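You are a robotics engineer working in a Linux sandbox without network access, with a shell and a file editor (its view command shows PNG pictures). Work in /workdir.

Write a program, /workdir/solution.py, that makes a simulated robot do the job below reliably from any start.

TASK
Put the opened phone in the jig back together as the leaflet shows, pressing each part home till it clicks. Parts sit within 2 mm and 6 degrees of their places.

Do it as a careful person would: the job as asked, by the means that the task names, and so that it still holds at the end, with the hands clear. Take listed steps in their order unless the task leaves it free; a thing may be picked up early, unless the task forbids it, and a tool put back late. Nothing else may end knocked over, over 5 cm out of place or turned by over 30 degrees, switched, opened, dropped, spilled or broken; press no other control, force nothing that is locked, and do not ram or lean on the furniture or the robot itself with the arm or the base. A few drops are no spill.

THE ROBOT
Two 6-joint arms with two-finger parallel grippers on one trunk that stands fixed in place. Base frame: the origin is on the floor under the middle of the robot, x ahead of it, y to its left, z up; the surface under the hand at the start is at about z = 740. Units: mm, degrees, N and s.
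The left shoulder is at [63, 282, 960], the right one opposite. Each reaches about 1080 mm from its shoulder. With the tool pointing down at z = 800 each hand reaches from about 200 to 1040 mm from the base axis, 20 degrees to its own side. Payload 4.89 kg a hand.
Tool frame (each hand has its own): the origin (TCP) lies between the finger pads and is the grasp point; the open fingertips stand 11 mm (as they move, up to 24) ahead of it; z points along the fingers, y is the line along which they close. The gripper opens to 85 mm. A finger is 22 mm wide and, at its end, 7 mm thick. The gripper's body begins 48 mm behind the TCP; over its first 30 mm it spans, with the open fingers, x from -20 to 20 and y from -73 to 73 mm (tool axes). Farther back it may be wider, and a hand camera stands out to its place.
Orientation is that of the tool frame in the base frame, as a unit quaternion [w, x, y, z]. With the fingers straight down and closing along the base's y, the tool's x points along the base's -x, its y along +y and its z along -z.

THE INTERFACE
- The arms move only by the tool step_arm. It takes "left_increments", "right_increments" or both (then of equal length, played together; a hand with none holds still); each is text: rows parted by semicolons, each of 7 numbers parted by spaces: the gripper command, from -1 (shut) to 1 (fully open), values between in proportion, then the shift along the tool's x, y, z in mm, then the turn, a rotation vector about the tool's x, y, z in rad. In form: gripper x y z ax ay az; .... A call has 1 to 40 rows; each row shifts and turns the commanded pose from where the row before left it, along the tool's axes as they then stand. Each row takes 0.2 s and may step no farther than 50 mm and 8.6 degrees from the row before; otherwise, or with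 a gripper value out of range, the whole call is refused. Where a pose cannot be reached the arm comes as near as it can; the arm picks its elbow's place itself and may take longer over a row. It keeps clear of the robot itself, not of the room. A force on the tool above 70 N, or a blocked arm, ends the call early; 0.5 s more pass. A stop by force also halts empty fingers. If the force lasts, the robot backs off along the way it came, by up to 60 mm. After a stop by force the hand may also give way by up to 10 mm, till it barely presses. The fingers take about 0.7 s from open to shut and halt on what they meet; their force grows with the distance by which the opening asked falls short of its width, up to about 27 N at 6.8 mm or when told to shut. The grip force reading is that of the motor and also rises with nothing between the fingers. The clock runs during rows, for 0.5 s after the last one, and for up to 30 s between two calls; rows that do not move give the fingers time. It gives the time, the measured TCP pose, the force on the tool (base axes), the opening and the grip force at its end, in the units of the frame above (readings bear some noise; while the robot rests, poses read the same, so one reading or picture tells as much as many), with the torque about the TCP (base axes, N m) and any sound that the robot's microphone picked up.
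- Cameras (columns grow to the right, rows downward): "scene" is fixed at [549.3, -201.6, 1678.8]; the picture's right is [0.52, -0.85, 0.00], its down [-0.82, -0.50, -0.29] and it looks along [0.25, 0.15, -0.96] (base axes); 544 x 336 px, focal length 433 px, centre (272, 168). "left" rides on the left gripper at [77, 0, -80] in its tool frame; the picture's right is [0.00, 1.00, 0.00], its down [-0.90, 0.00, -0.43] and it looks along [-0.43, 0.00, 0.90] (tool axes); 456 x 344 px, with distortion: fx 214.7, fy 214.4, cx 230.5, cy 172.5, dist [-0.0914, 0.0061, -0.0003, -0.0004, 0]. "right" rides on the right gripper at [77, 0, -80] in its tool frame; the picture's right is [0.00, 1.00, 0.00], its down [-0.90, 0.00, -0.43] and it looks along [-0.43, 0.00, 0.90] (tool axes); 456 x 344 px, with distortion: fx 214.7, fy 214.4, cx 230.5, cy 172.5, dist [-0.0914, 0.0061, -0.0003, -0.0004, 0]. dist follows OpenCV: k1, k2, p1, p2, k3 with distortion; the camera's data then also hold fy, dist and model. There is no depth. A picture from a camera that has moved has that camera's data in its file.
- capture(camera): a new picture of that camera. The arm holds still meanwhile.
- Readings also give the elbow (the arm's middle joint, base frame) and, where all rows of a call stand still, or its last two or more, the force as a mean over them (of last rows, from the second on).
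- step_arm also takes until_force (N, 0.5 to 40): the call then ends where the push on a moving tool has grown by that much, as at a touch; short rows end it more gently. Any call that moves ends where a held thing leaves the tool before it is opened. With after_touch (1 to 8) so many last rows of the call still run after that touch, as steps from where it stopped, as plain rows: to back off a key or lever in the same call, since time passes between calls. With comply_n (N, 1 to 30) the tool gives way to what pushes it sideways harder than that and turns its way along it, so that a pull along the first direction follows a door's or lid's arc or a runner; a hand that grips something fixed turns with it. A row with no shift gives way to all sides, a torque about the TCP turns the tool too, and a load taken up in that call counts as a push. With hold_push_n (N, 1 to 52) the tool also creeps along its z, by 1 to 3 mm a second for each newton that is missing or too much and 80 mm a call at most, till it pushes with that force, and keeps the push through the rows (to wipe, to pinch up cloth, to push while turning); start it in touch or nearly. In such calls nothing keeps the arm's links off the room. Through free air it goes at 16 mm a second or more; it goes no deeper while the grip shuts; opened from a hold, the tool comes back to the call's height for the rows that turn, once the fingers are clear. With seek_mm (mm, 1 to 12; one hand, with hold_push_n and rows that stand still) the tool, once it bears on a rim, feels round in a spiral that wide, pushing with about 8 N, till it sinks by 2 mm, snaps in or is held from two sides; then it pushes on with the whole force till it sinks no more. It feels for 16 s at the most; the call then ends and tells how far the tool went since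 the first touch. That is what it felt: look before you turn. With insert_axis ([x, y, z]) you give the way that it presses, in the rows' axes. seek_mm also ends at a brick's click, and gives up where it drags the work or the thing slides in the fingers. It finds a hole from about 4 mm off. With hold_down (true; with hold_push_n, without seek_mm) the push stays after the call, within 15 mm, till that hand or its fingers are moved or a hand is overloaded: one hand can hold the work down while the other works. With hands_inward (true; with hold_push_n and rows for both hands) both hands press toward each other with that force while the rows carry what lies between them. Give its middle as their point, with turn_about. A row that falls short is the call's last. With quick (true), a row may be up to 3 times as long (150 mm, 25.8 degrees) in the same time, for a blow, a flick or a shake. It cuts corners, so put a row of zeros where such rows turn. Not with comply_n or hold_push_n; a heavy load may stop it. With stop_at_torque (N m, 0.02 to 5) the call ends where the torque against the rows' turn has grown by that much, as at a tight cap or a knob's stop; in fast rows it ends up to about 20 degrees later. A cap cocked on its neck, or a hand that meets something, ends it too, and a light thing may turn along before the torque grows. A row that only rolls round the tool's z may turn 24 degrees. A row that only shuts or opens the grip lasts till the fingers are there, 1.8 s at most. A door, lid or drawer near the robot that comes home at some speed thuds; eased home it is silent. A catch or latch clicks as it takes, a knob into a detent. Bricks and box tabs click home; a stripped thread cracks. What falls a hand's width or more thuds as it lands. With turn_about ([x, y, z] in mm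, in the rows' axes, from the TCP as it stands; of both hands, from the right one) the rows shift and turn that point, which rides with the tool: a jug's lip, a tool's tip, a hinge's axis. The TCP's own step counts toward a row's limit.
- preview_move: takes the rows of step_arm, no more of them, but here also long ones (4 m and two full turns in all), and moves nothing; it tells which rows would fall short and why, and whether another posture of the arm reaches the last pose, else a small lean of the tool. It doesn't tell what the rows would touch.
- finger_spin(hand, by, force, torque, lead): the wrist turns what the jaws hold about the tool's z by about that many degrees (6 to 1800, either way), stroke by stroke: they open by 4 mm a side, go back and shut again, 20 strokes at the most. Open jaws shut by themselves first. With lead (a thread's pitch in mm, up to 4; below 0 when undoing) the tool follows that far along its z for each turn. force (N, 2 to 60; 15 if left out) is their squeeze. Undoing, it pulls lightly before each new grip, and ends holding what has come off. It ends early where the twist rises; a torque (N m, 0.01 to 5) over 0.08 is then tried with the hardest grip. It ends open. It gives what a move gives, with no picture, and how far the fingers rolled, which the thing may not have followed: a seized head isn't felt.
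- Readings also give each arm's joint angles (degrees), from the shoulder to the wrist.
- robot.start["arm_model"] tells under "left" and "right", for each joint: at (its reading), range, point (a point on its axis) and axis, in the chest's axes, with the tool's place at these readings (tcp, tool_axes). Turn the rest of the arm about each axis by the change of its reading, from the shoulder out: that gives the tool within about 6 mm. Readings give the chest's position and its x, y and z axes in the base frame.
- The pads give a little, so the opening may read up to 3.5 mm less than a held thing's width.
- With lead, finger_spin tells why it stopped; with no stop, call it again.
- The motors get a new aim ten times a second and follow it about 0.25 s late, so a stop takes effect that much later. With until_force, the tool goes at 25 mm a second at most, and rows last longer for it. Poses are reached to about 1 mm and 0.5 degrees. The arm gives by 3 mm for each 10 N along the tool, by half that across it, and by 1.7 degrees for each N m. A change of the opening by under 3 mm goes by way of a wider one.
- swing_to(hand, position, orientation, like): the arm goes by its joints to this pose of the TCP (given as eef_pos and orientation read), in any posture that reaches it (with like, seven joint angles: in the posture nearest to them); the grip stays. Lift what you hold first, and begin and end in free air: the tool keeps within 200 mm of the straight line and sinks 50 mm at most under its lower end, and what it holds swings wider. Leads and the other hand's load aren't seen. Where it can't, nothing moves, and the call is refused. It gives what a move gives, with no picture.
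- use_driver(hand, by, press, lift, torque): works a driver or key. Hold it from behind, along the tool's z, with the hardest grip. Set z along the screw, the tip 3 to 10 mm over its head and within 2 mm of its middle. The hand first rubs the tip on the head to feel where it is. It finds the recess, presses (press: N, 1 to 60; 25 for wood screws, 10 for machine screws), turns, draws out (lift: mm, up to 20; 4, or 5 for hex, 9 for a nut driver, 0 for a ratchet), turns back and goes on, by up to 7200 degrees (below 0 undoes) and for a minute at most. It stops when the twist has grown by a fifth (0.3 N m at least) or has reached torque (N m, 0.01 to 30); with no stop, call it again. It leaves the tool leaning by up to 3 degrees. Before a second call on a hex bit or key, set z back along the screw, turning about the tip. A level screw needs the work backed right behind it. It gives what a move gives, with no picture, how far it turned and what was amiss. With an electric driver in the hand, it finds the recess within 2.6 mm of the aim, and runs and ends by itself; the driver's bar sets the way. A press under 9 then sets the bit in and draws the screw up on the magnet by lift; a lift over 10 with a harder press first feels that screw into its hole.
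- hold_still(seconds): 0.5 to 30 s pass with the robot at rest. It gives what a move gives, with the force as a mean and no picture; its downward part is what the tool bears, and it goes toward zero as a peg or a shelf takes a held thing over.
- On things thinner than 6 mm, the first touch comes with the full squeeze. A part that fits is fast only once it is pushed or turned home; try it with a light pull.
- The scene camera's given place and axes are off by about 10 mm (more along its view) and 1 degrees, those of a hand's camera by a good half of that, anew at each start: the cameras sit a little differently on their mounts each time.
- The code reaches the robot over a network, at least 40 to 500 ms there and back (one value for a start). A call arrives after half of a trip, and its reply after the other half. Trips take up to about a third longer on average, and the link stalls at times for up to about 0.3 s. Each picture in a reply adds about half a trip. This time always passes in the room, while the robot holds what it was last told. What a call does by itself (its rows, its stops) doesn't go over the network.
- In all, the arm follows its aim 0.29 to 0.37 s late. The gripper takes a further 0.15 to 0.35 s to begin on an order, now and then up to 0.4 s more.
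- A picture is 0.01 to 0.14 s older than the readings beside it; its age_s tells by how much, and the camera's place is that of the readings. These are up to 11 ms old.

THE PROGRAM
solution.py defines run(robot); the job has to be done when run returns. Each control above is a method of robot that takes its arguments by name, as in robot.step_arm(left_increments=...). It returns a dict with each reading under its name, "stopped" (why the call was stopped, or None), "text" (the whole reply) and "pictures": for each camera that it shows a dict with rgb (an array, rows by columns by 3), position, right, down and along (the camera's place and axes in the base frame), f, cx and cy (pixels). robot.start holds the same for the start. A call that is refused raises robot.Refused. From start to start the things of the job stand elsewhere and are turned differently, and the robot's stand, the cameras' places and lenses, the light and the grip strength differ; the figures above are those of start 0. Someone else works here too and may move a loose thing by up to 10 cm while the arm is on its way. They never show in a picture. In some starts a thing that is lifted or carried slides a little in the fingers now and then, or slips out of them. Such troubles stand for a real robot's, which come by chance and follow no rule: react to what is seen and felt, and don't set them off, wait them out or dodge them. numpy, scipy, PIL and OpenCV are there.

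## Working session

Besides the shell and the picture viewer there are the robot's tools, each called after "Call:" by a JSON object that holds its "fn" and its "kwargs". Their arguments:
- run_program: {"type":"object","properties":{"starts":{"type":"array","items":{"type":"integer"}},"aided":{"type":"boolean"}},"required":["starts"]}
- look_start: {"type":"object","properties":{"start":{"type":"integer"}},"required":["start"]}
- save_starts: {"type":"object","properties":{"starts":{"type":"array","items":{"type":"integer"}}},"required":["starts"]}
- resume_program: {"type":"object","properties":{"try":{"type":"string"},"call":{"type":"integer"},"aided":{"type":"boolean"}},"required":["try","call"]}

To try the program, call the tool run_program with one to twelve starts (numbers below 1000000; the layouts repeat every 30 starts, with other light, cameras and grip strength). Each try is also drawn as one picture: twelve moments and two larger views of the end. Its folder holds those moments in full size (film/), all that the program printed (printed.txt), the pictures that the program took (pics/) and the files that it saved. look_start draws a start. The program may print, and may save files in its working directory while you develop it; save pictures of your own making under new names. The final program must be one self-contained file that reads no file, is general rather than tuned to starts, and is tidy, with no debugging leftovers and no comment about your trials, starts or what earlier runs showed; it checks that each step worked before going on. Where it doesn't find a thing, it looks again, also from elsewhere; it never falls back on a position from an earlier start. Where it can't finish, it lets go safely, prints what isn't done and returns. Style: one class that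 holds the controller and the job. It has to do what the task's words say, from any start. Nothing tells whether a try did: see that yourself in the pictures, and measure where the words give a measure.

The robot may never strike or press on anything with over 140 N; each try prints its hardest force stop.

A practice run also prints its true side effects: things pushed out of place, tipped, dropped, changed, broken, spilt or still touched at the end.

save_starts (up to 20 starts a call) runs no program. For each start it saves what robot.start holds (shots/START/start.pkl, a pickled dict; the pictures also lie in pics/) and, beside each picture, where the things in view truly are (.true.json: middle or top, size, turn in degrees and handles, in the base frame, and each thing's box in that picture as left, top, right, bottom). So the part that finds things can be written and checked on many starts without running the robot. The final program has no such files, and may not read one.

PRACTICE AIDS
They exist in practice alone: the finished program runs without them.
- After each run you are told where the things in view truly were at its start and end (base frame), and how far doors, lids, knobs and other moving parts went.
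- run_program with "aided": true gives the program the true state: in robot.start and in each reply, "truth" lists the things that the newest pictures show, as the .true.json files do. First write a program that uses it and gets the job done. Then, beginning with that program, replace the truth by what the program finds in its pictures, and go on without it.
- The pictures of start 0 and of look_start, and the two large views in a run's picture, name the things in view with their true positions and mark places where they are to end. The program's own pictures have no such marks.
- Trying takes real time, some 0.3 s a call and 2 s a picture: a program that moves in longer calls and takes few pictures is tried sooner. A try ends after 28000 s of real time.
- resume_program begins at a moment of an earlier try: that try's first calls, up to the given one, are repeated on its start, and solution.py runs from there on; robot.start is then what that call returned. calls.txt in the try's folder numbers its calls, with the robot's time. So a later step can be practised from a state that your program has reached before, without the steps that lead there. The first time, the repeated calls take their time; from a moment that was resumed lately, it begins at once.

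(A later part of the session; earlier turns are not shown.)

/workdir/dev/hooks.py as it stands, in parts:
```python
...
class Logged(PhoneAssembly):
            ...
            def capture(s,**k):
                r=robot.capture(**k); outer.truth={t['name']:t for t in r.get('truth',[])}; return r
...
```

View /workdir/tmp/ex062_a.png

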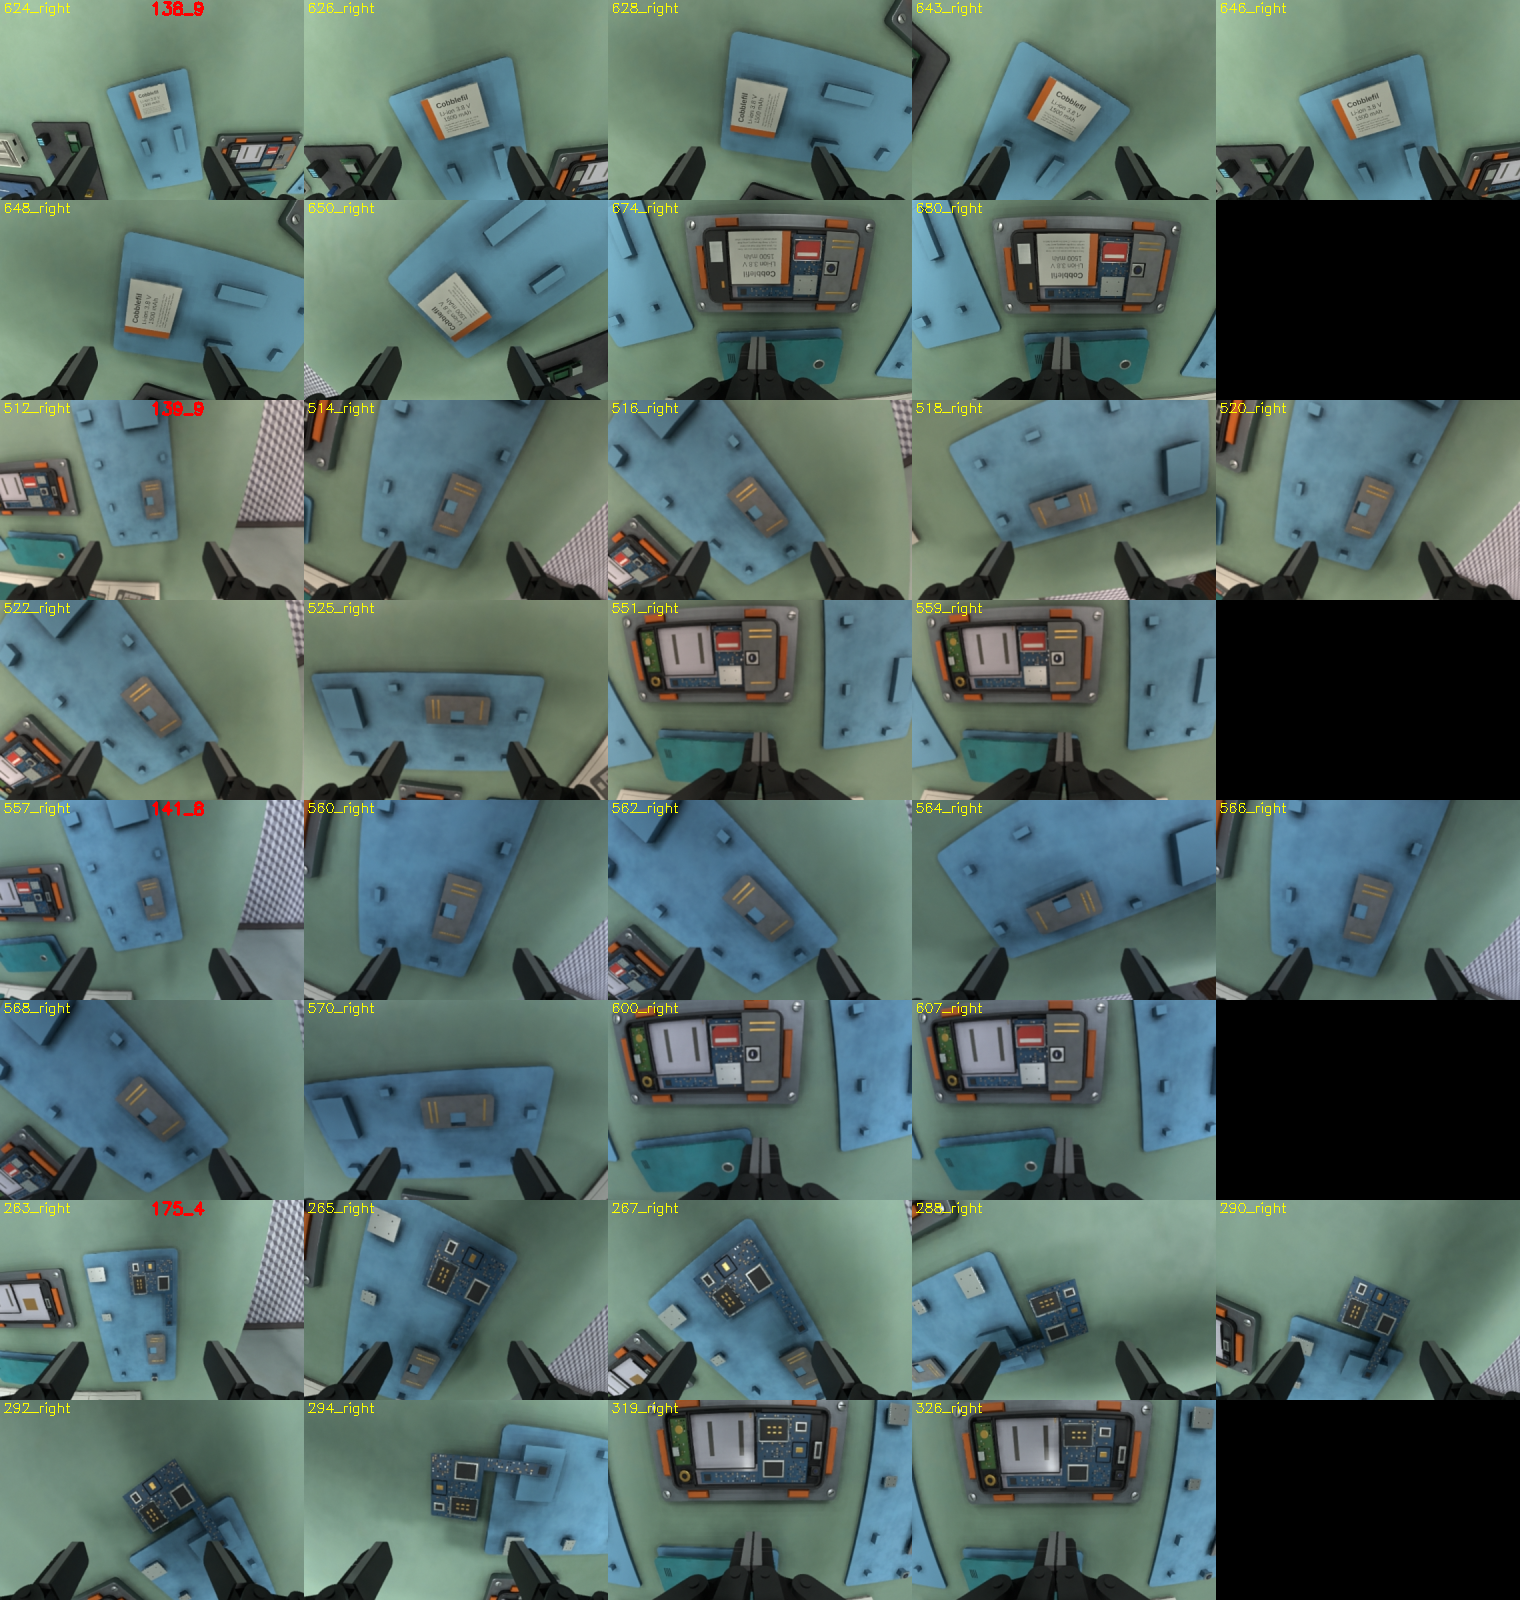

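View /workdir/tmp/ex062_b.png

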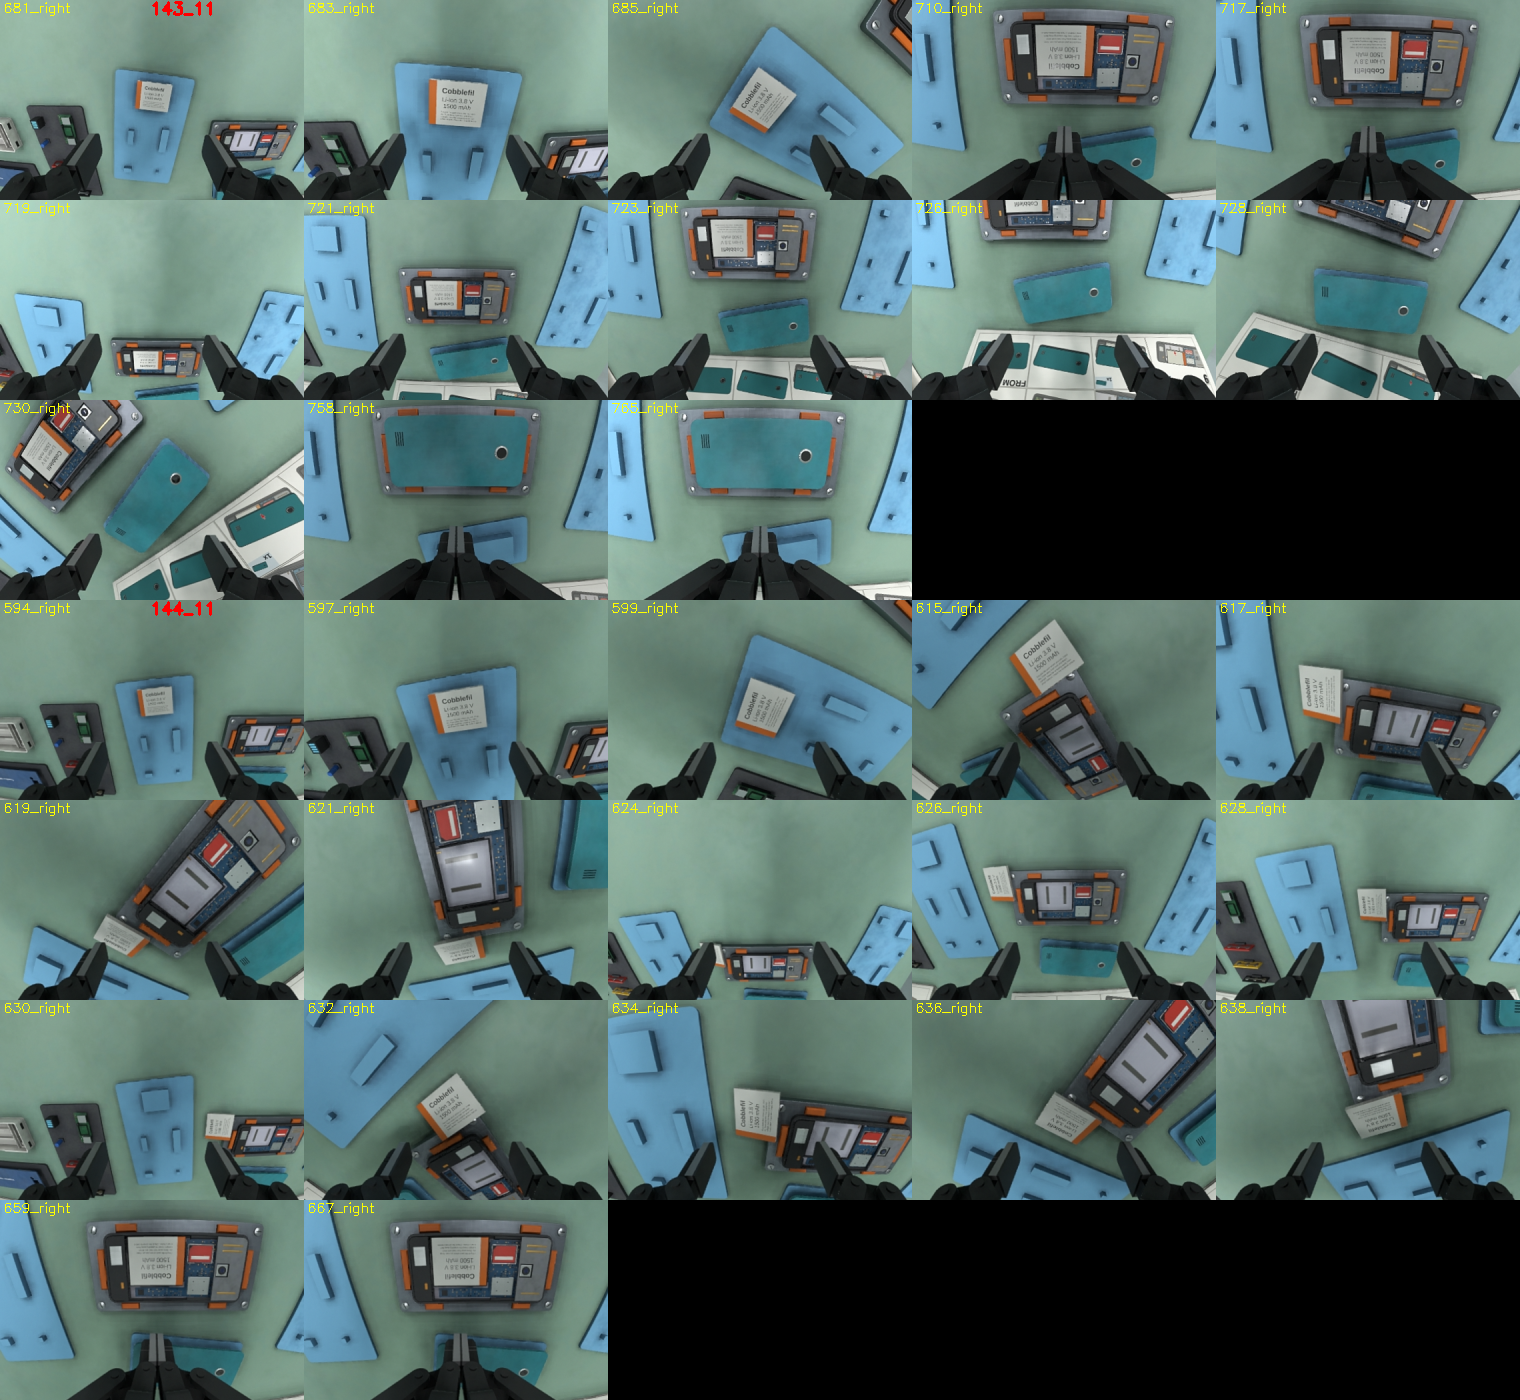

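Call:
{"fn": "run_program", "kwargs": {"starts": [4001,12032,27063,58084,133115,246156,371197,455228,562259,688287,799318,911339]}}

```text
start 4001: the program ran to its end; ended at 1047 s after 692 calls; force stops 0; side effects: none; picture: runs/063_start4001/film.png
truly, at the start (base frame, mm): earpiece middle [623.0, 21.0, 755.0], turned -38.0 degrees; small camera middle [653.0, 66.0, 755.0], turned -38.0 degrees; green port board middle [902.0, -230.0, 755.0], turned -56.0 degrees; blue main board middle [512.0, -14.0, 754.0], turned 52.0 degrees; large shield can middle [547.0, -84.0, 753.0], turned -38.0 degrees; small shield can middle [583.0, -34.0, 753.0], turned -38.0 degrees; large camera middle [612.0, 108.0, 755.0], turned -38.0 degrees; sim card middle [972.0, -186.0, 753.0], turned -56.0 degrees; grey camera cover middle [567.0, 60.0, 752.0], turned -38.0 degrees; black loudspeaker middle [869.0, -180.0, 753.0], turned -56.0 degrees; orange-tipped battery middle [816.0, -251.0, 756.0], turned 124.0 degrees; teal back cover middle [789.0, 52.0, 758.0], turned -46.0 degrees; open handset middle [742.0, -50.0, 754.0], turned -45.0 degrees; blue parts rest middle [887.0, -204.0, 746.0], turned -56.0 degrees; blue parts rest middle [569.0, 16.0, 746.0], turned -38.0 degrees; phone leaflet middle [911.0, 218.0, 873.0], turned -49.0 degrees
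truly, at the end (base frame, mm): green port board middle [777.0, -96.0, 755.0], turned -45.0 degrees; blue main board middle [739.0, -46.0, 754.0], turned -44.0 degrees; large shield can middle [737.0, -22.0, 755.0], turned -44.0 degrees; small shield can middle [698.0, -31.0, 755.0], turned -44.0 degrees; large camera middle [710.0, -18.0, 756.0], turned 47.0 degrees; sim card middle [716.0, -44.0, 755.0], turned -44.0 degrees; grey camera cover middle [706.0, -13.0, 757.0], turned -45.0 degrees; black loudspeaker middle [783.0, -91.0, 757.0], turned -44.0 degrees; orange-tipped battery middle [751.0, -69.0, 756.0], turned -45.0 degrees; teal back cover middle [742.0, -50.0, 758.0], turned -45.0 degrees

start 12032: the program ran to its end; ended at 897 s after 616 calls; force stops 0; side effects: none; picture: runs/063_start12032/film.png
truly, at the start (base frame, mm): earpiece middle [615.0, 88.0, 755.0], turned -67.0 degrees; green port board middle [943.0, -195.0, 755.0], turned -42.0 degrees; blue main board middle [501.0, 111.0, 754.0], turned 23.0 degrees; large shield can middle [497.0, 33.0, 753.0], turned -67.0 degrees; small shield can middle [553.0, 59.0, 753.0], turned -67.0 degrees; large camera middle [648.0, 169.0, 755.0], turned -67.0 degrees; sim card middle [1000.0, -135.0, 753.0], turned -42.0 degrees; grey camera cover middle [585.0, 149.0, 752.0], turned -67.0 degrees; black loudspeaker middle [899.0, -154.0, 753.0], turned -42.0 degrees; orange-tipped battery middle [866.0, -236.0, 756.0], turned 138.0 degrees; teal back cover middle [855.0, 4.0, 758.0], turned -52.0 degrees; blue parts rest middle [565.0, 110.0, 746.0], turned -67.0 degrees; open handset middle [742.0, -50.0, 754.0], turned -45.0 degrees; blue parts rest middle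 [922.0, -173.0, 746.0], turned -42.0 degrees; blue parts rest middle [855.0, 4.0, 749.0], turned -52.0 degrees
truly, at the end (base frame, mm): green port board middle [777.0, -95.0, 755.0], turned -47.0 degrees; blue main board middle [739.0, -45.0, 754.0], turned -45.0 degrees; large shield can middle [737.0, -22.0, 755.0], turned -45.0 degrees; small shield can middle [698.0, -30.0, 755.0], turned -44.0 degrees; large camera middle [711.0, -17.0, 756.0], turned -135.0 degrees; grey camera cover middle [706.0, -12.0, 757.0], turned -45.0 degrees; black loudspeaker middle [783.0, -90.0, 757.0], turned -45.0 degrees; orange-tipped battery middle [751.0, -69.0, 756.0], turned -45.0 degrees; teal back cover middle [742.0, -49.0, 758.0], turned -45.0 degrees

start 27063: the program ran to its end; ended at 1029 s after 676 calls; force stops 0; side effects: none; picture: runs/063_start27063/film.png
truly, at the start (base frame, mm): green port board middle [907.0, -208.0, 755.0], turned -32.0 degrees; blue main board middle [528.0, 83.0, 754.0], turned 52.0 degrees; large shield can middle [563.0, 14.0, 753.0], turned -38.0 degrees; small shield can middle [599.0, 64.0, 753.0], turned -38.0 degrees; large camera middle [629.0, 206.0, 755.0], turned -38.0 degrees; sim card middle [952.0, -140.0, 753.0], turned -32.0 degrees; grey camera cover middle [583.0, 158.0, 752.0], turned -38.0 degrees; black loudspeaker middle [856.0, -176.0, 753.0], turned -32.0 degrees; orange-tipped battery middle [837.0, -263.0, 756.0], turned 148.0 degrees; teal back cover middle [789.0, 63.0, 758.0], turned -38.0 degrees; blue parts rest middle [585.0, 114.0, 746.0], turned -38.0 degrees; blue parts rest middle [789.0, 63.0, 749.0], turned -38.0 degrees; open handset middle [742.0,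 -50.0, 754.0], turned -45.0 degrees; blue parts rest middle [882.0, -191.0, 746.0], turned -32.0 degrees
truly, at the end (base frame, mm): green port board middle [778.0, -96.0, 755.0], turned -45.0 degrees; blue main board middle [739.0, -46.0, 754.0], turned -45.0 degrees; large shield can middle [738.0, -22.0, 755.0], turned -45.0 degrees; small shield can middle [698.0, -31.0, 755.0], turned -44.0 degrees; large camera middle [711.0, -18.0, 756.0], turned 44.0 degrees; grey camera cover middle [706.0, -13.0, 757.0], turned -45.0 degrees; black loudspeaker middle [784.0, -91.0, 757.0], turned -46.0 degrees; orange-tipped battery middle [752.0, -69.0, 756.0], turned -45.0 degrees; teal back cover middle [743.0, -50.0, 758.0], turned -45.0 degrees

start 58084: the program ran to its end; ended at 1028 s after 618 calls; force stops 0; side effects: none; picture: runs/063_start58084/film.png
truly, at the start (base frame, mm): earpiece middle [650.0, 111.0, 755.0], turned -60.0 degrees; green port board middle [942.0, -193.0, 755.0], turned -53.0 degrees; blue main board middle [533.0, 119.0, 754.0], turned 30.0 degrees; large shield can middle [540.0, 42.0, 753.0], turned -60.0 degrees; small shield can middle [592.0, 75.0, 753.0], turned -60.0 degrees; large camera middle [672.0, 196.0, 755.0], turned -60.0 degrees; sim card middle [1009.0, -145.0, 753.0], turned -53.0 degrees; grey camera cover middle [612.0, 168.0, 752.0], turned -60.0 degrees; black loudspeaker middle [906.0, -145.0, 753.0], turned -53.0 degrees; orange-tipped battery middle [857.0, -218.0, 756.0], turned 127.0 degrees; teal back cover middle [830.0, 51.0, 758.0], turned -41.0 degrees; blue parts rest middle [597.0, 126.0, 746.0], turned -60.0 degrees; open handset middle [742.0, -50.0, 754.0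], turned -45.0 degrees; blue parts rest middle [830.0, 51.0, 749.0], turned -41.0 degrees
truly, at the end (base frame, mm): earpiece middle [700.0, -6.0, 755.0], turned -45.0 degrees; blue main board middle [739.0, -46.0, 754.0], turned -45.0 degrees; large shield can middle [738.0, -22.0, 755.0], turned -44.0 degrees; small shield can middle [698.0, -30.0, 755.0], turned -45.0 degrees; large camera middle [711.0, -18.0, 756.0], turned -135.0 degrees; grey camera cover middle [706.0, -13.0, 757.0], turned -45.0 degrees; orange-tipped battery middle [752.0, -69.0, 756.0], turned -45.0 degrees; teal back cover middle [743.0, -50.0, 758.0], turned -45.0 degrees

start 133115: the program ran to its end; ended at 1024 s after 647 calls; force stops 0; side effects: none; picture: runs/063_start133115/film.png
truly, at the start (base frame, mm): earpiece middle [597.0, 72.0, 755.0], turned -29.0 degrees; green port board middle [901.0, -211.0, 755.0], turned -49.0 degrees; blue main board middle [493.0, 19.0, 754.0], turned 61.0 degrees; large shield can middle [538.0, -44.0, 753.0], turned -29.0 degrees; small shield can middle [566.0, 12.0, 753.0], turned -29.0 degrees; large camera middle [573.0, 156.0, 755.0], turned -29.0 degrees; sim card middle [964.0, -159.0, 753.0], turned -49.0 degrees; grey camera cover middle [536.0, 101.0, 752.0], turned -29.0 degrees; black loudspeaker middle [861.0, -165.0, 753.0], turned -49.0 degrees; orange-tipped battery middle [818.0, -242.0, 756.0], turned 131.0 degrees; teal back cover middle [858.0, 39.0, 758.0], turned -43.0 degrees; blue parts rest middle [544.0, 58.0, 746.0], turned -29.0 degrees; open handset middle [742.0, -50.0, 754.0], turned -45.0 degrees; blue parts rest middle [882.0, -187.0, 746.0], turned -49.0 degrees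; phone leaflet middle [945.0, 188.0, 873.0], turned -43.0 degrees; blue parts rest middle [858.0, 39.0, 749.0], turned -43.0 degrees
truly, at the end (base frame, mm): teal back cover middle [743.0, -50.0, 758.0], turned -45.0 degrees

start 246156: the program ran to its end; ended at 1014 s after 642 calls; force stops 0; side effects: none; picture: runs/063_start246156/film.png
truly, at the start (base frame, mm): earpiece middle [654.0, 117.0, 755.0], turned -43.0 degrees; small camera middle [688.0, 159.0, 755.0], turned -43.0 degrees; green port board middle [874.0, -212.0, 755.0], turned -46.0 degrees; blue main board middle [540.0, 91.0, 754.0], turned 47.0 degrees; large shield can middle [569.0, 19.0, 753.0], turned -43.0 degrees; small shield can middle [610.0, 66.0, 753.0], turned -43.0 degrees; sim card middle [934.0, -156.0, 753.0], turned -46.0 degrees; grey camera cover middle [602.0, 160.0, 752.0], turned -43.0 degrees; black loudspeaker middle [832.0, -169.0, 753.0], turned -46.0 degrees; orange-tipped battery middle [793.0, -248.0, 756.0], turned 134.0 degrees; teal back cover middle [815.0, 35.0, 758.0], turned -42.0 degrees; blue parts rest middle [854.0, -189.0, 746.0], turned -46.0 degrees; open handset middle [742.0, -50.0, 754.0], turned -45.0 degrees; charger board middle [967.0, -313.0, 757.0], turned -45.0 degrees; blue parts rest middle [599.0, 116.0, 746.0], turned -43.0 degrees; blue parts rest middle [815.0, 35.0, 749.0], turned -42.0 degrees
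truly, at the end (base frame, mm): green port board middle [777.0, -96.0, 755.0], turned -45.0 degrees; blue main board middle [738.0, -46.0, 754.0], turned -46.0 degrees; large shield can middle [737.0, -22.0, 755.0], turned -45.0 degrees; small shield can middle [698.0, -30.0, 755.0], turned -45.0 degrees; sim card middle [715.0, -44.0, 755.0], turned -46.0 degrees; grey camera cover middle [705.0, -13.0, 757.0], turned -45.0 degrees; black loudspeaker middle [783.0, -90.0, 757.0], turned -46.0 degrees; orange-tipped battery middle [751.0, -69.0, 756.0], turned -45.0 degrees; teal back cover middle [742.0, -50.0, 758.0], turned -45.0 degrees

start 371197: the program ran to its end; ended at 1092 s after 617 calls; force stops 0; side effects: none; picture: runs/063_start371197/film.png
truly, at the start (base frame, mm): earpiece middle [625.0, 100.0, 755.0], turned -43.0 degrees; small camera middle [659.0, 142.0, 755.0], turned -43.0 degrees; green port board middle [946.0, -189.0, 755.0], turned -45.0 degrees; blue main board middle [511.0, 74.0, 754.0], turned 47.0 degrees; large shield can middle [539.0, 2.0, 753.0], turned -43.0 degrees; small shield can middle [580.0, 49.0, 753.0], turned -43.0 degrees; large camera middle [622.0, 187.0, 755.0], turned -43.0 degrees; sim card middle [1005.0, -133.0, 753.0], turned -45.0 degrees; grey camera cover middle [573.0, 143.0, 752.0], turned -43.0 degrees; black loudspeaker middle [904.0, -147.0, 753.0], turned -45.0 degrees; orange-tipped battery middle [867.0, -227.0, 756.0], turned 135.0 degrees; teal back cover middle [864.0, 14.0, 758.0], turned -50.0 degrees; blue parts rest middle [570.0, 99.0, 746.0], turned -43.0 degrees; open handset middle [742.0, -50.0, 754.0], turned -45.0 degrees; blue parts rest middle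 [926.0, -167.0, 746.0], turned -45.0 degrees; blue parts rest middle [864.0, 14.0, 749.0], turned -50.0 degrees
truly, at the end (base frame, mm): earpiece middle [699.0, -7.0, 755.0], turned -45.0 degrees; green port board middle [777.0, -96.0, 755.0], turned -45.0 degrees; blue main board middle [739.0, -46.0, 754.0], turned -45.0 degrees; large shield can middle [737.0, -22.0, 755.0], turned -45.0 degrees; small shield can middle [698.0, -31.0, 755.0], turned -45.0 degrees; large camera middle [711.0, -18.0, 756.0], turned 45.0 degrees; grey camera cover middle [706.0, -13.0, 757.0], turned -45.0 degrees; black loudspeaker middle [783.0, -91.0, 757.0], turned -45.0 degrees; orange-tipped battery middle [751.0, -69.0, 756.0], turned -45.0 degrees; teal back cover middle [742.0, -50.0, 758.0], turned -45.0 degrees

start 455228: the program ran to its end; ended at 1072 s after 637 calls; force stops 0; side effects: none; picture: runs/063_start455228/film.png
truly, at the start (base frame, mm): earpiece middle [623.0, 74.0, 755.0], turned -70.0 degrees; green port board middle [918.0, -191.0, 755.0], turned -55.0 degrees; blue main board middle [510.0, 103.0, 754.0], turned 20.0 degrees; large shield can middle [502.0, 26.0, 753.0], turned -70.0 degrees; small shield can middle [560.0, 49.0, 753.0], turned -70.0 degrees; large camera middle [660.0, 154.0, 755.0], turned -70.0 degrees; sim card middle [986.0, -145.0, 753.0], turned -55.0 degrees; grey camera cover middle [596.0, 137.0, 752.0], turned -70.0 degrees; black loudspeaker middle [883.0, -141.0, 753.0], turned -55.0 degrees; orange-tipped battery middle [832.0, -213.0, 756.0], turned 125.0 degrees; teal back cover middle [811.0, 37.0, 758.0], turned -37.0 degrees; phone leaflet middle [907.0, 231.0, 873.0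], turned -48.0 degrees; blue parts rest middle [574.0, 99.0, 746.0], turned -70.0 degrees; open handset middle [742.0, -50.0, 754.0], turned -45.0 degrees; blue parts rest middle [902.0, -165.0, 746.0], turned -55.0 degrees
truly, at the end (base frame, mm): earpiece middle [699.0, -6.0, 755.0], turned -45.0 degrees; green port board middle [777.0, -96.0, 755.0], turned -46.0 degrees; blue main board middle [738.0, -46.0, 754.0], turned -45.0 degrees; large shield can middle [737.0, -22.0, 755.0], turned -44.0 degrees; small shield can middle [698.0, -30.0, 755.0], turned -45.0 degrees; large camera middle [710.0, -18.0, 756.0], turned -134.0 degrees; sim card middle [716.0, -44.0, 755.0], turned -45.0 degrees; grey camera cover middle [706.0, -13.0, 757.0], turned -45.0 degrees; black loudspeaker middle [783.0, -90.0, 757.0], turned -45.0 degrees; orange-tipped battery middle [751.0, -69.0, 756.0], turned -45.0 degrees; teal back cover middle [742.0, -49.0, 758.0], turned -45.0 degrees

start 562259: the program ran to its end; ended at 1096 s after 669 calls; force stops 0; side effects: none; picture: runs/063_start562259/film.png
truly, at the start (base frame, mm): earpiece middle [672.0, 136.0, 755.0], turned -40.0 degrees; green port board middle [915.0, -207.0, 755.0], turned -46.0 degrees; blue main board middle [560.0, 104.0, 754.0], turned 50.0 degrees; large shield can middle [593.0, 33.0, 753.0], turned -40.0 degrees; small shield can middle [631.0, 82.0, 753.0], turned -40.0 degrees; large camera middle [664.0, 223.0, 755.0], turned -40.0 degrees; sim card middle [975.0, -151.0, 753.0], turned -46.0 degrees; grey camera cover middle [617.0, 176.0, 752.0], turned -40.0 degrees; black loudspeaker middle [873.0, -164.0, 753.0], turned -46.0 degrees; orange-tipped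 battery middle [834.0, -243.0, 756.0], turned 134.0 degrees; teal back cover middle [848.0, 3.0, 758.0], turned -64.0 degrees; open handset middle [742.0, -50.0, 754.0], turned -45.0 degrees; blue parts rest middle [617.0, 132.0, 746.0], turned -40.0 degrees; blue parts rest middle [896.0, -184.0, 746.0], turned -46.0 degrees; blue parts rest middle [848.0, 3.0, 749.0], turned -64.0 degrees; phone leaflet middle [967.0, 155.0, 873.0], turned -47.0 degrees
truly, at the end (base frame, mm): earpiece middle [700.0, -6.0, 755.0], turned -46.0 degrees; green port board middle [778.0, -96.0, 755.0], turned -44.0 degrees; blue main board middle [739.0, -46.0, 754.0], turned -45.0 degrees; large shield can middle [738.0, -22.0, 755.0], turned -45.0 degrees; small shield can middle [698.0, -30.0, 755.0], turned -45.0 degrees; large camera middle [711.0, -18.0, 756.0], turned 45.0 degrees; sim card middle [716.0, -44.0, 755.0], turned -46.0 degrees; grey camera cover middle [706.0, -13.0, 757.0], turned -45.0 degrees; black loudspeaker middle [784.0, -90.0, 757.0], turned -46.0 degrees; orange-tipped battery middle [751.0, -69.0, 756.0], turned -45.0 degrees; teal back cover middle [743.0, -49.0, 758.0], turned -45.0 degrees

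start 688287: the program ran to its end; ended at 921 s after 615 calls; force stops 0; side effects: none; picture: runs/063_start688287/film.png
truly, at the start (base frame, mm): green port board middle [894.0, -212.0, 755.0], turned -58.0 degrees; blue main board middle [503.0, 81.0, 754.0], turned 25.0 degrees; large shield can middle [502.0, 4.0, 753.0], turned -65.0 degrees; small shield can middle [557.0, 31.0, 753.0], turned -65.0 degrees; large camera middle [649.0, 144.0, 755.0], turned -65.0 degrees; sim card middle [964.0, -170.0, 753.0], turned -58.0 degrees; grey camera cover middle [586.0, 122.0, 752.0], turned -65.0 degrees; black loudspeaker middle [862.0, -161.0, 753.0], turned -58.0 degrees; orange-tipped battery middle [808.0, -231.0, 756.0], turned 122.0 degrees; teal back cover middle [842.0, 45.0, 758.0], turned -45.0 degrees; blue parts rest middle [567.0, 82.0, 746.0], turned -65.0 degrees; open handset middle [742.0, -50.0, 754.0], turned -45.0 degrees
truly, at the end (base frame, mm): green port board middle [778.0, -96.0, 755.0], turned -46.0 degrees; blue main board middle [739.0, -45.0, 754.0], turned -45.0 degrees; large shield can middle [738.0, -22.0, 755.0], turned -44.0 degrees; small shield can middle [698.0, -30.0, 755.0], turned -43.0 degrees; large camera middle [711.0, -17.0, 756.0], turned -135.0 degrees; sim card middle [716.0, -44.0, 755.0], turned -46.0 degrees; grey camera cover middle [706.0, -12.0, 757.0], turned -45.0 degrees; black loudspeaker middle [783.0, -90.0, 757.0], turned -45.0 degrees; orange-tipped battery middle [751.0, -69.0, 756.0], turned -45.0 degrees; teal back cover middle [743.0, -49.0, 758.0], turned -45.0 degrees

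start 799318: the program ran to its end; ended at 987 s after 652 calls; force stops 0; side effects: none; picture: runs/063_start799318/film.png
truly, at the start (base frame, mm): earpiece middle [651.0, 145.0, 755.0], turned -26.0 degrees; green port board middle [899.0, -196.0, 755.0], turned -33.0 degrees; blue main board middle [549.0, 88.0, 754.0], turned 64.0 degrees; large shield can middle [598.0, 27.0, 753.0], turned -26.0 degrees; small shield can middle [623.0, 83.0, 753.0], turned -26.0 degrees; large camera middle [623.0, 228.0, 755.0], turned -26.0 degrees; sim card middle [945.0, -128.0, 753.0], turned -33.0 degrees; grey camera cover middle [588.0, 172.0, 752.0], turned -26.0 degrees; black loudspeaker middle [849.0, -164.0, 753.0], turned -33.0 degrees; orange-tipped battery middle [829.0, -250.0, 756.0], turned 147.0 degrees; teal back cover middle [814.0, 73.0, 758.0], turned -50.0 degrees; blue parts rest middle [599.0, 129.0, 746.0], turned -26.0 degrees; blue parts rest middle [875.0, -178.0, 746.0], turned -33.0 degrees; open handset middle [742.0, -50.0, 754.0], turned -45.0 degrees; charger board middle [967.0, -313.0, 757.0], turned -45.0 degrees; level display middle [996.0, -362.0, 756.0], turned -45.0 degrees
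truly, at the end (base frame, mm): green port board middle [778.0, -96.0, 755.0], turned -44.0 degrees; blue main board middle [739.0, -46.0, 754.0], turned -46.0 degrees; large shield can middle [738.0, -22.0, 755.0], turned -45.0 degrees; small shield can middle [698.0, -30.0, 755.0], turned -43.0 degrees; large camera middle [711.0, -18.0, 756.0], turned 45.0 degrees; sim card middle [716.0, -44.0, 755.0], turned -45.0 degrees; grey camera cover middle [706.0, -13.0, 757.0], turned -45.0 degrees; black loudspeaker middle [784.0, -91.0, 757.0], turned -45.0 degrees; orange-tipped battery middle [752.0, -69.0, 756.0], turned -45.0 degrees; teal back cover middle [743.0, -50.0, 758.0], turned -45.0 degrees
The small camera has clicked, but looks off its place.

start 911339: the program ran to its end; ended at 910 s after 602 calls; force stops 0; side effects: none; picture: runs/063_start911339/film.png
truly, at the start (base frame, mm): earpiece middle [672.0, 136.0, 755.0], turned -40.0 degrees; green port board middle [915.0, -207.0, 755.0], turned -46.0 degrees; blue main board middle [560.0, 104.0, 754.0], turned 50.0 degrees; large shield can middle [593.0, 33.0, 753.0], turned -40.0 degrees; small shield can middle [631.0, 82.0, 753.0], turned -40.0 degrees; large camera middle [664.0, 223.0, 755.0], turned -40.0 degrees; sim card middle [975.0, -151.0, 753.0], turned -46.0 degrees; grey camera cover middle [617.0, 176.0, 752.0], turned -40.0 degrees; black loudspeaker middle [873.0, -163.0, 753.0], turned -46.0 degrees; orange-tipped battery middle [835.0, -243.0, 756.0], turned 134.0 degrees; teal back cover middle [848.0, 4.0, 758.0], turned -64.0 degrees; open handset middle [742.0, -49.0, 754.0], turned -45.0 degrees; blue parts rest middle [617.0, 132.0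, 746.0], turned -40.0 degrees; blue parts rest middle [896.0, -184.0, 746.0], turned -46.0 degrees; blue parts rest middle [848.0, 4.0, 749.0], turned -64.0 degrees; charger board middle [967.0, -313.0, 757.0], turned -45.0 degrees
truly, at the end (base frame, mm): green port board middle [777.0, -96.0, 755.0], turned -44.0 degrees; blue main board middle [738.0, -46.0, 754.0], turned -46.0 degrees; large shield can middle [737.0, -22.0, 755.0], turned -45.0 degrees; small shield can middle [698.0, -30.0, 755.0], turned -46.0 degrees; grey camera cover middle [706.0, -13.0, 757.0], turned -45.0 degrees; black loudspeaker middle [783.0, -90.0, 757.0], turned -44.0 degrees; orange-tipped battery middle [751.0, -69.0, 756.0], turned -45.0 degrees; teal back cover middle [742.0, -50.0, 758.0], turned -45.0 degrees
```

```bash
cd /workdir; for d in runs/063_*; do echo "$d: $(wc -c < $d/printed.txt) $(cat $d/printed.txt | head -3)"; done; python3 dev/extra.py 063 2>&1 | tail -20; python3 dev/final_check.py 063 2>&1 | tail -30; grep capture runs/063_start799318/calls.txt | sed -n 14,30p | tr '\n' ';'; ls runs/063_start799318/pics/*right.png | sed -n 15,30p | xargs -n1 basename | tr '\n' ' '
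```

```text
runs/063_start12032: 0 
runs/063_start133115: 0 
runs/063_start246156: 0 
runs/063_start27063: 0 
runs/063_start371197: 0 
runs/063_start4001: 0 
runs/063_start455228: 0 
runs/063_start562259: 0 
runs/063_start58084: 0 
runs/063_start688287: 0 
runs/063_start799318: 55 The small camera has clicked, but looks off its place.
runs/063_start911339: 0 
063_start4001 parts 12 pre 14 {'sim card': 16, 'loudspeaker': 12} left pics 0
063_start12032 nominal
063_start27063 nominal
063_start58084 nominal
063_start133115 parts 13 pre 14 {'back cover': 16} left pics 10
063_start246156 parts 13 pre 14 {'battery': 12} left pics 0
063_start371197 nominal
063_start455228 parts 13 pre 14 {'battery': 12} left pics 0
063_start562259 nominal
063_start688287 nominal
063_start799318 nominal
063_start911339 nominal
063_start4001 125  {'small camera': 3, 'battery': 1}
063_start12032 120  {}
063_start27063 121  {'small camera': 3, 'small can': 1}
063_start58084 121  {'small camera': 3}
063_start133115 129 left {'small camera': 3, 'main board': 4, 'back cover': 0}
063_start246156 125  {'small camera': 3}
063_start371197 121  {'small camera': 3}
063_start455228 125  {'small camera': 3}
063_start562259 121  {'small camera': 3, 'large can': 1}
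063_start688287 121  {'small camera': 3}
063_start799318 121  {'small camera': 3}
063_start911339 121  {'small camera': 3}
30 61.7 s capture;32 67.3 s capture;34 69.4 s capture;36 71.6 s capture;38 73.5 s capture;40 75.9 s capture;42 78.9 s capture;67 118.8 s capture;83 145.3 s capture;92 164.0 s capture;94 166.8 s capture;96 169.0 s capture;98 171.1 s capture;100 172.8 s capture;102 175.2 s capture;104 178.2 s capture;125 212.8 s capture;038_right.png 042_right.png 044_right.png 046_right.png 049_right.png 051_right.png 054_right.png 085_right.png 104_right.png 115_right.png 118_right.png 120_right.png 122_right.png 124_right.png 126_right.png 129_right.png 
```

View /workdir/tmp/check_063_0.png

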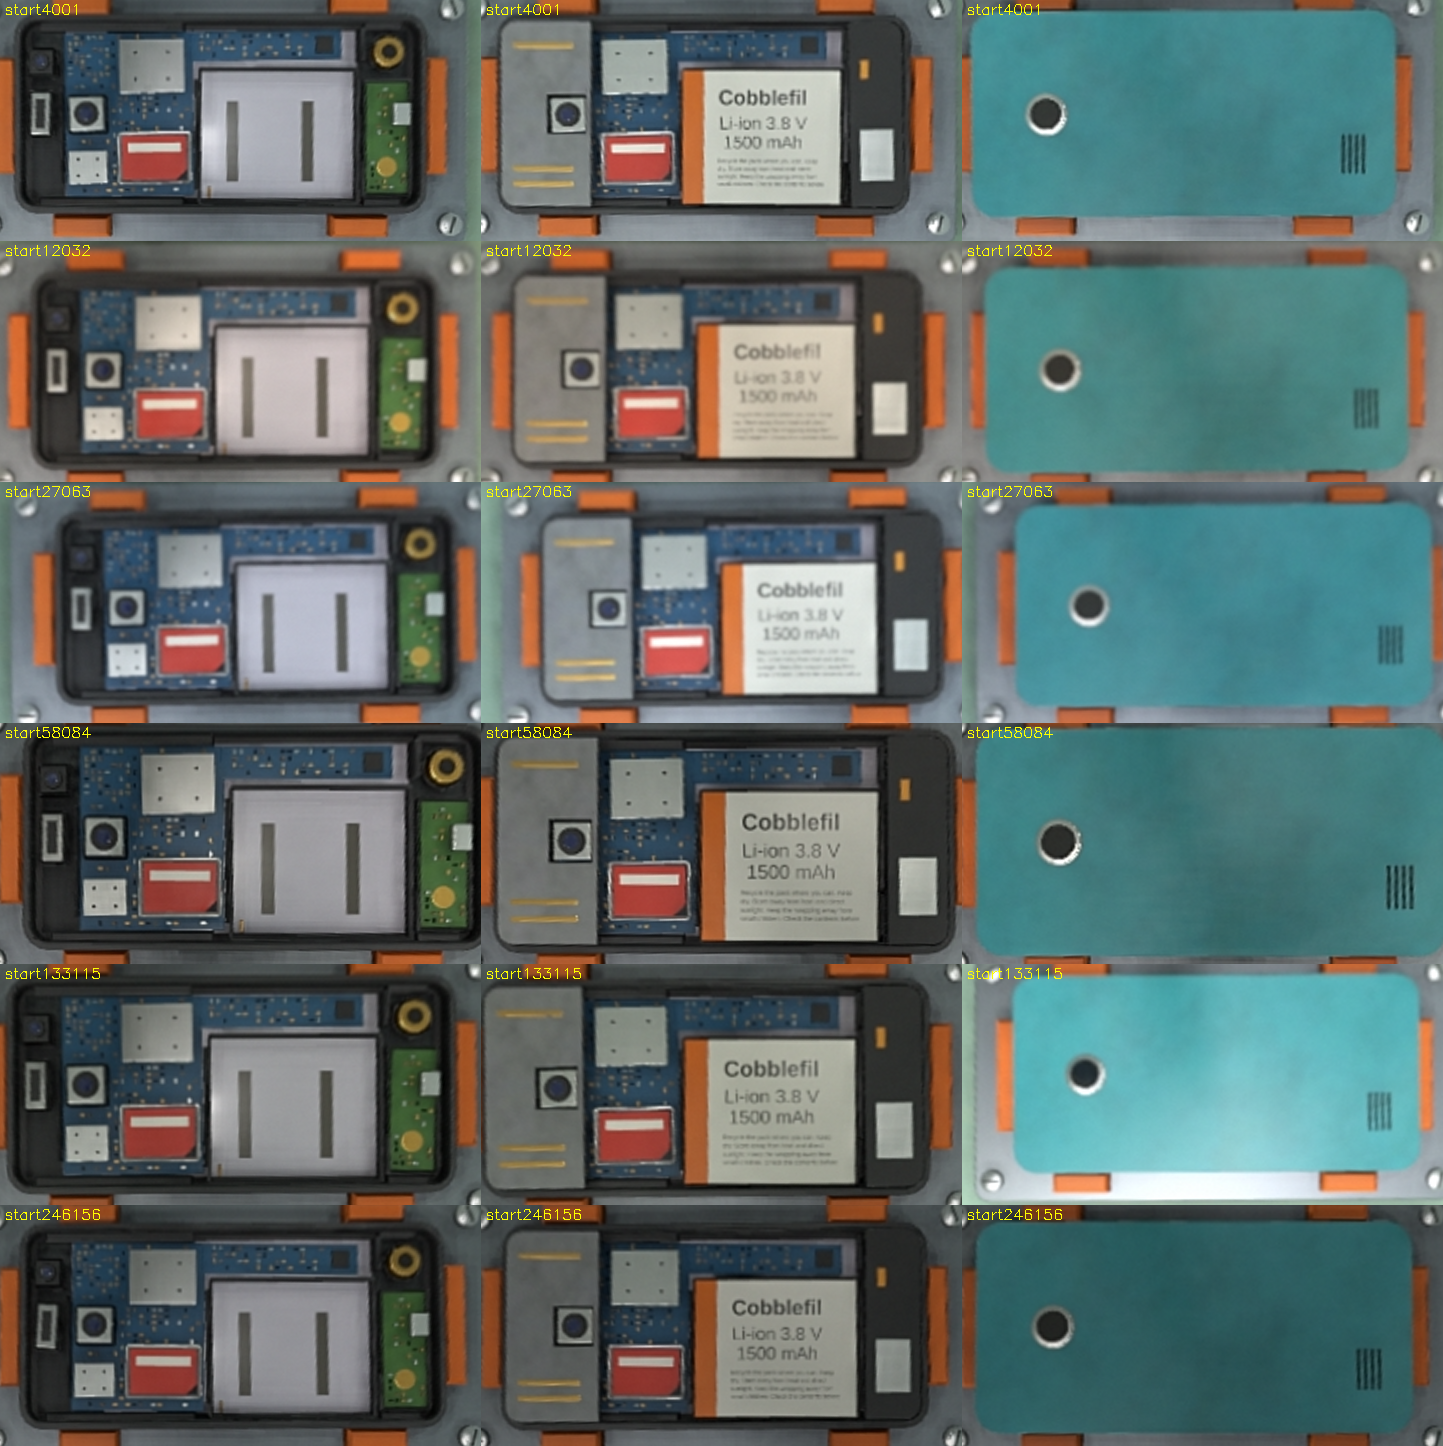

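View /workdir/tmp/check_063_1.png

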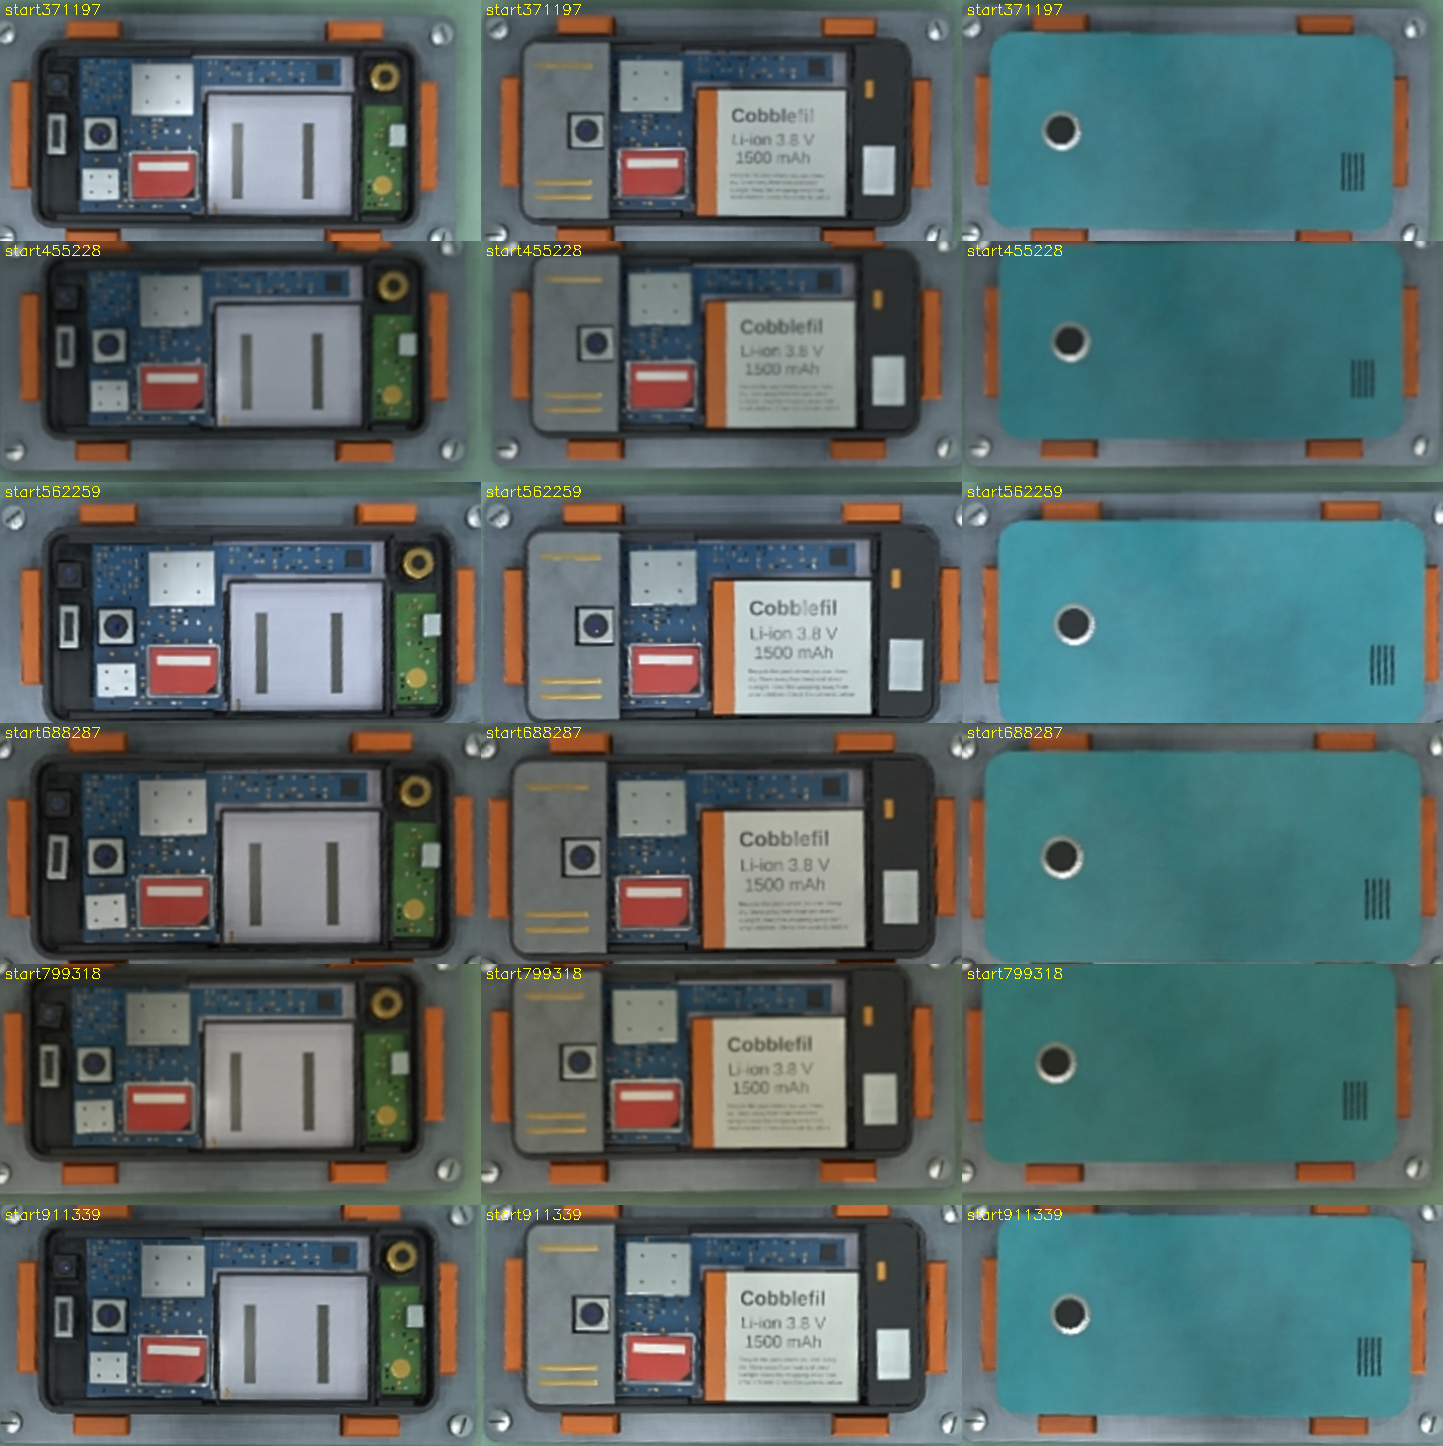

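```bash
cd /workdir && cmp solution.py tmp/solution_062.py && for s in 688287 246156; do grep capture runs/063_start$s/calls.txt | sed -n 29,32p | tr '\n' ';'; echo; done; python3 - <<'EOF'
import cv2,numpy as np
ims=[]
for n in ['4001_10','246156_11','455228_11']:
    im=cv2.imread(f'tmp/extra_063_start{n}.png'); cv2.putText(im,n,(150,14),0,0.55,(0,0,255),2); ims.append(im)
cv2.imwrite('tmp/ex063_a.png',np.vstack(ims))
EOF
cat > solution.py <<'EOF'
def run(robot):
    for t in robot.capture(camera="right")["truth"]:
        if t["name"] in ("small camera", "earpiece", "open handset"):
            print(t["name"], t["centre"], t["yaw"], t["tilt"])
EOF
```

```text
97 165.2 s capture;123 206.2 s capture;132 221.0 s capture;134 223.5 s capture;
93 169.7 s capture;119 211.2 s capture;126 225.2 s capture;128 227.9 s capture;
```

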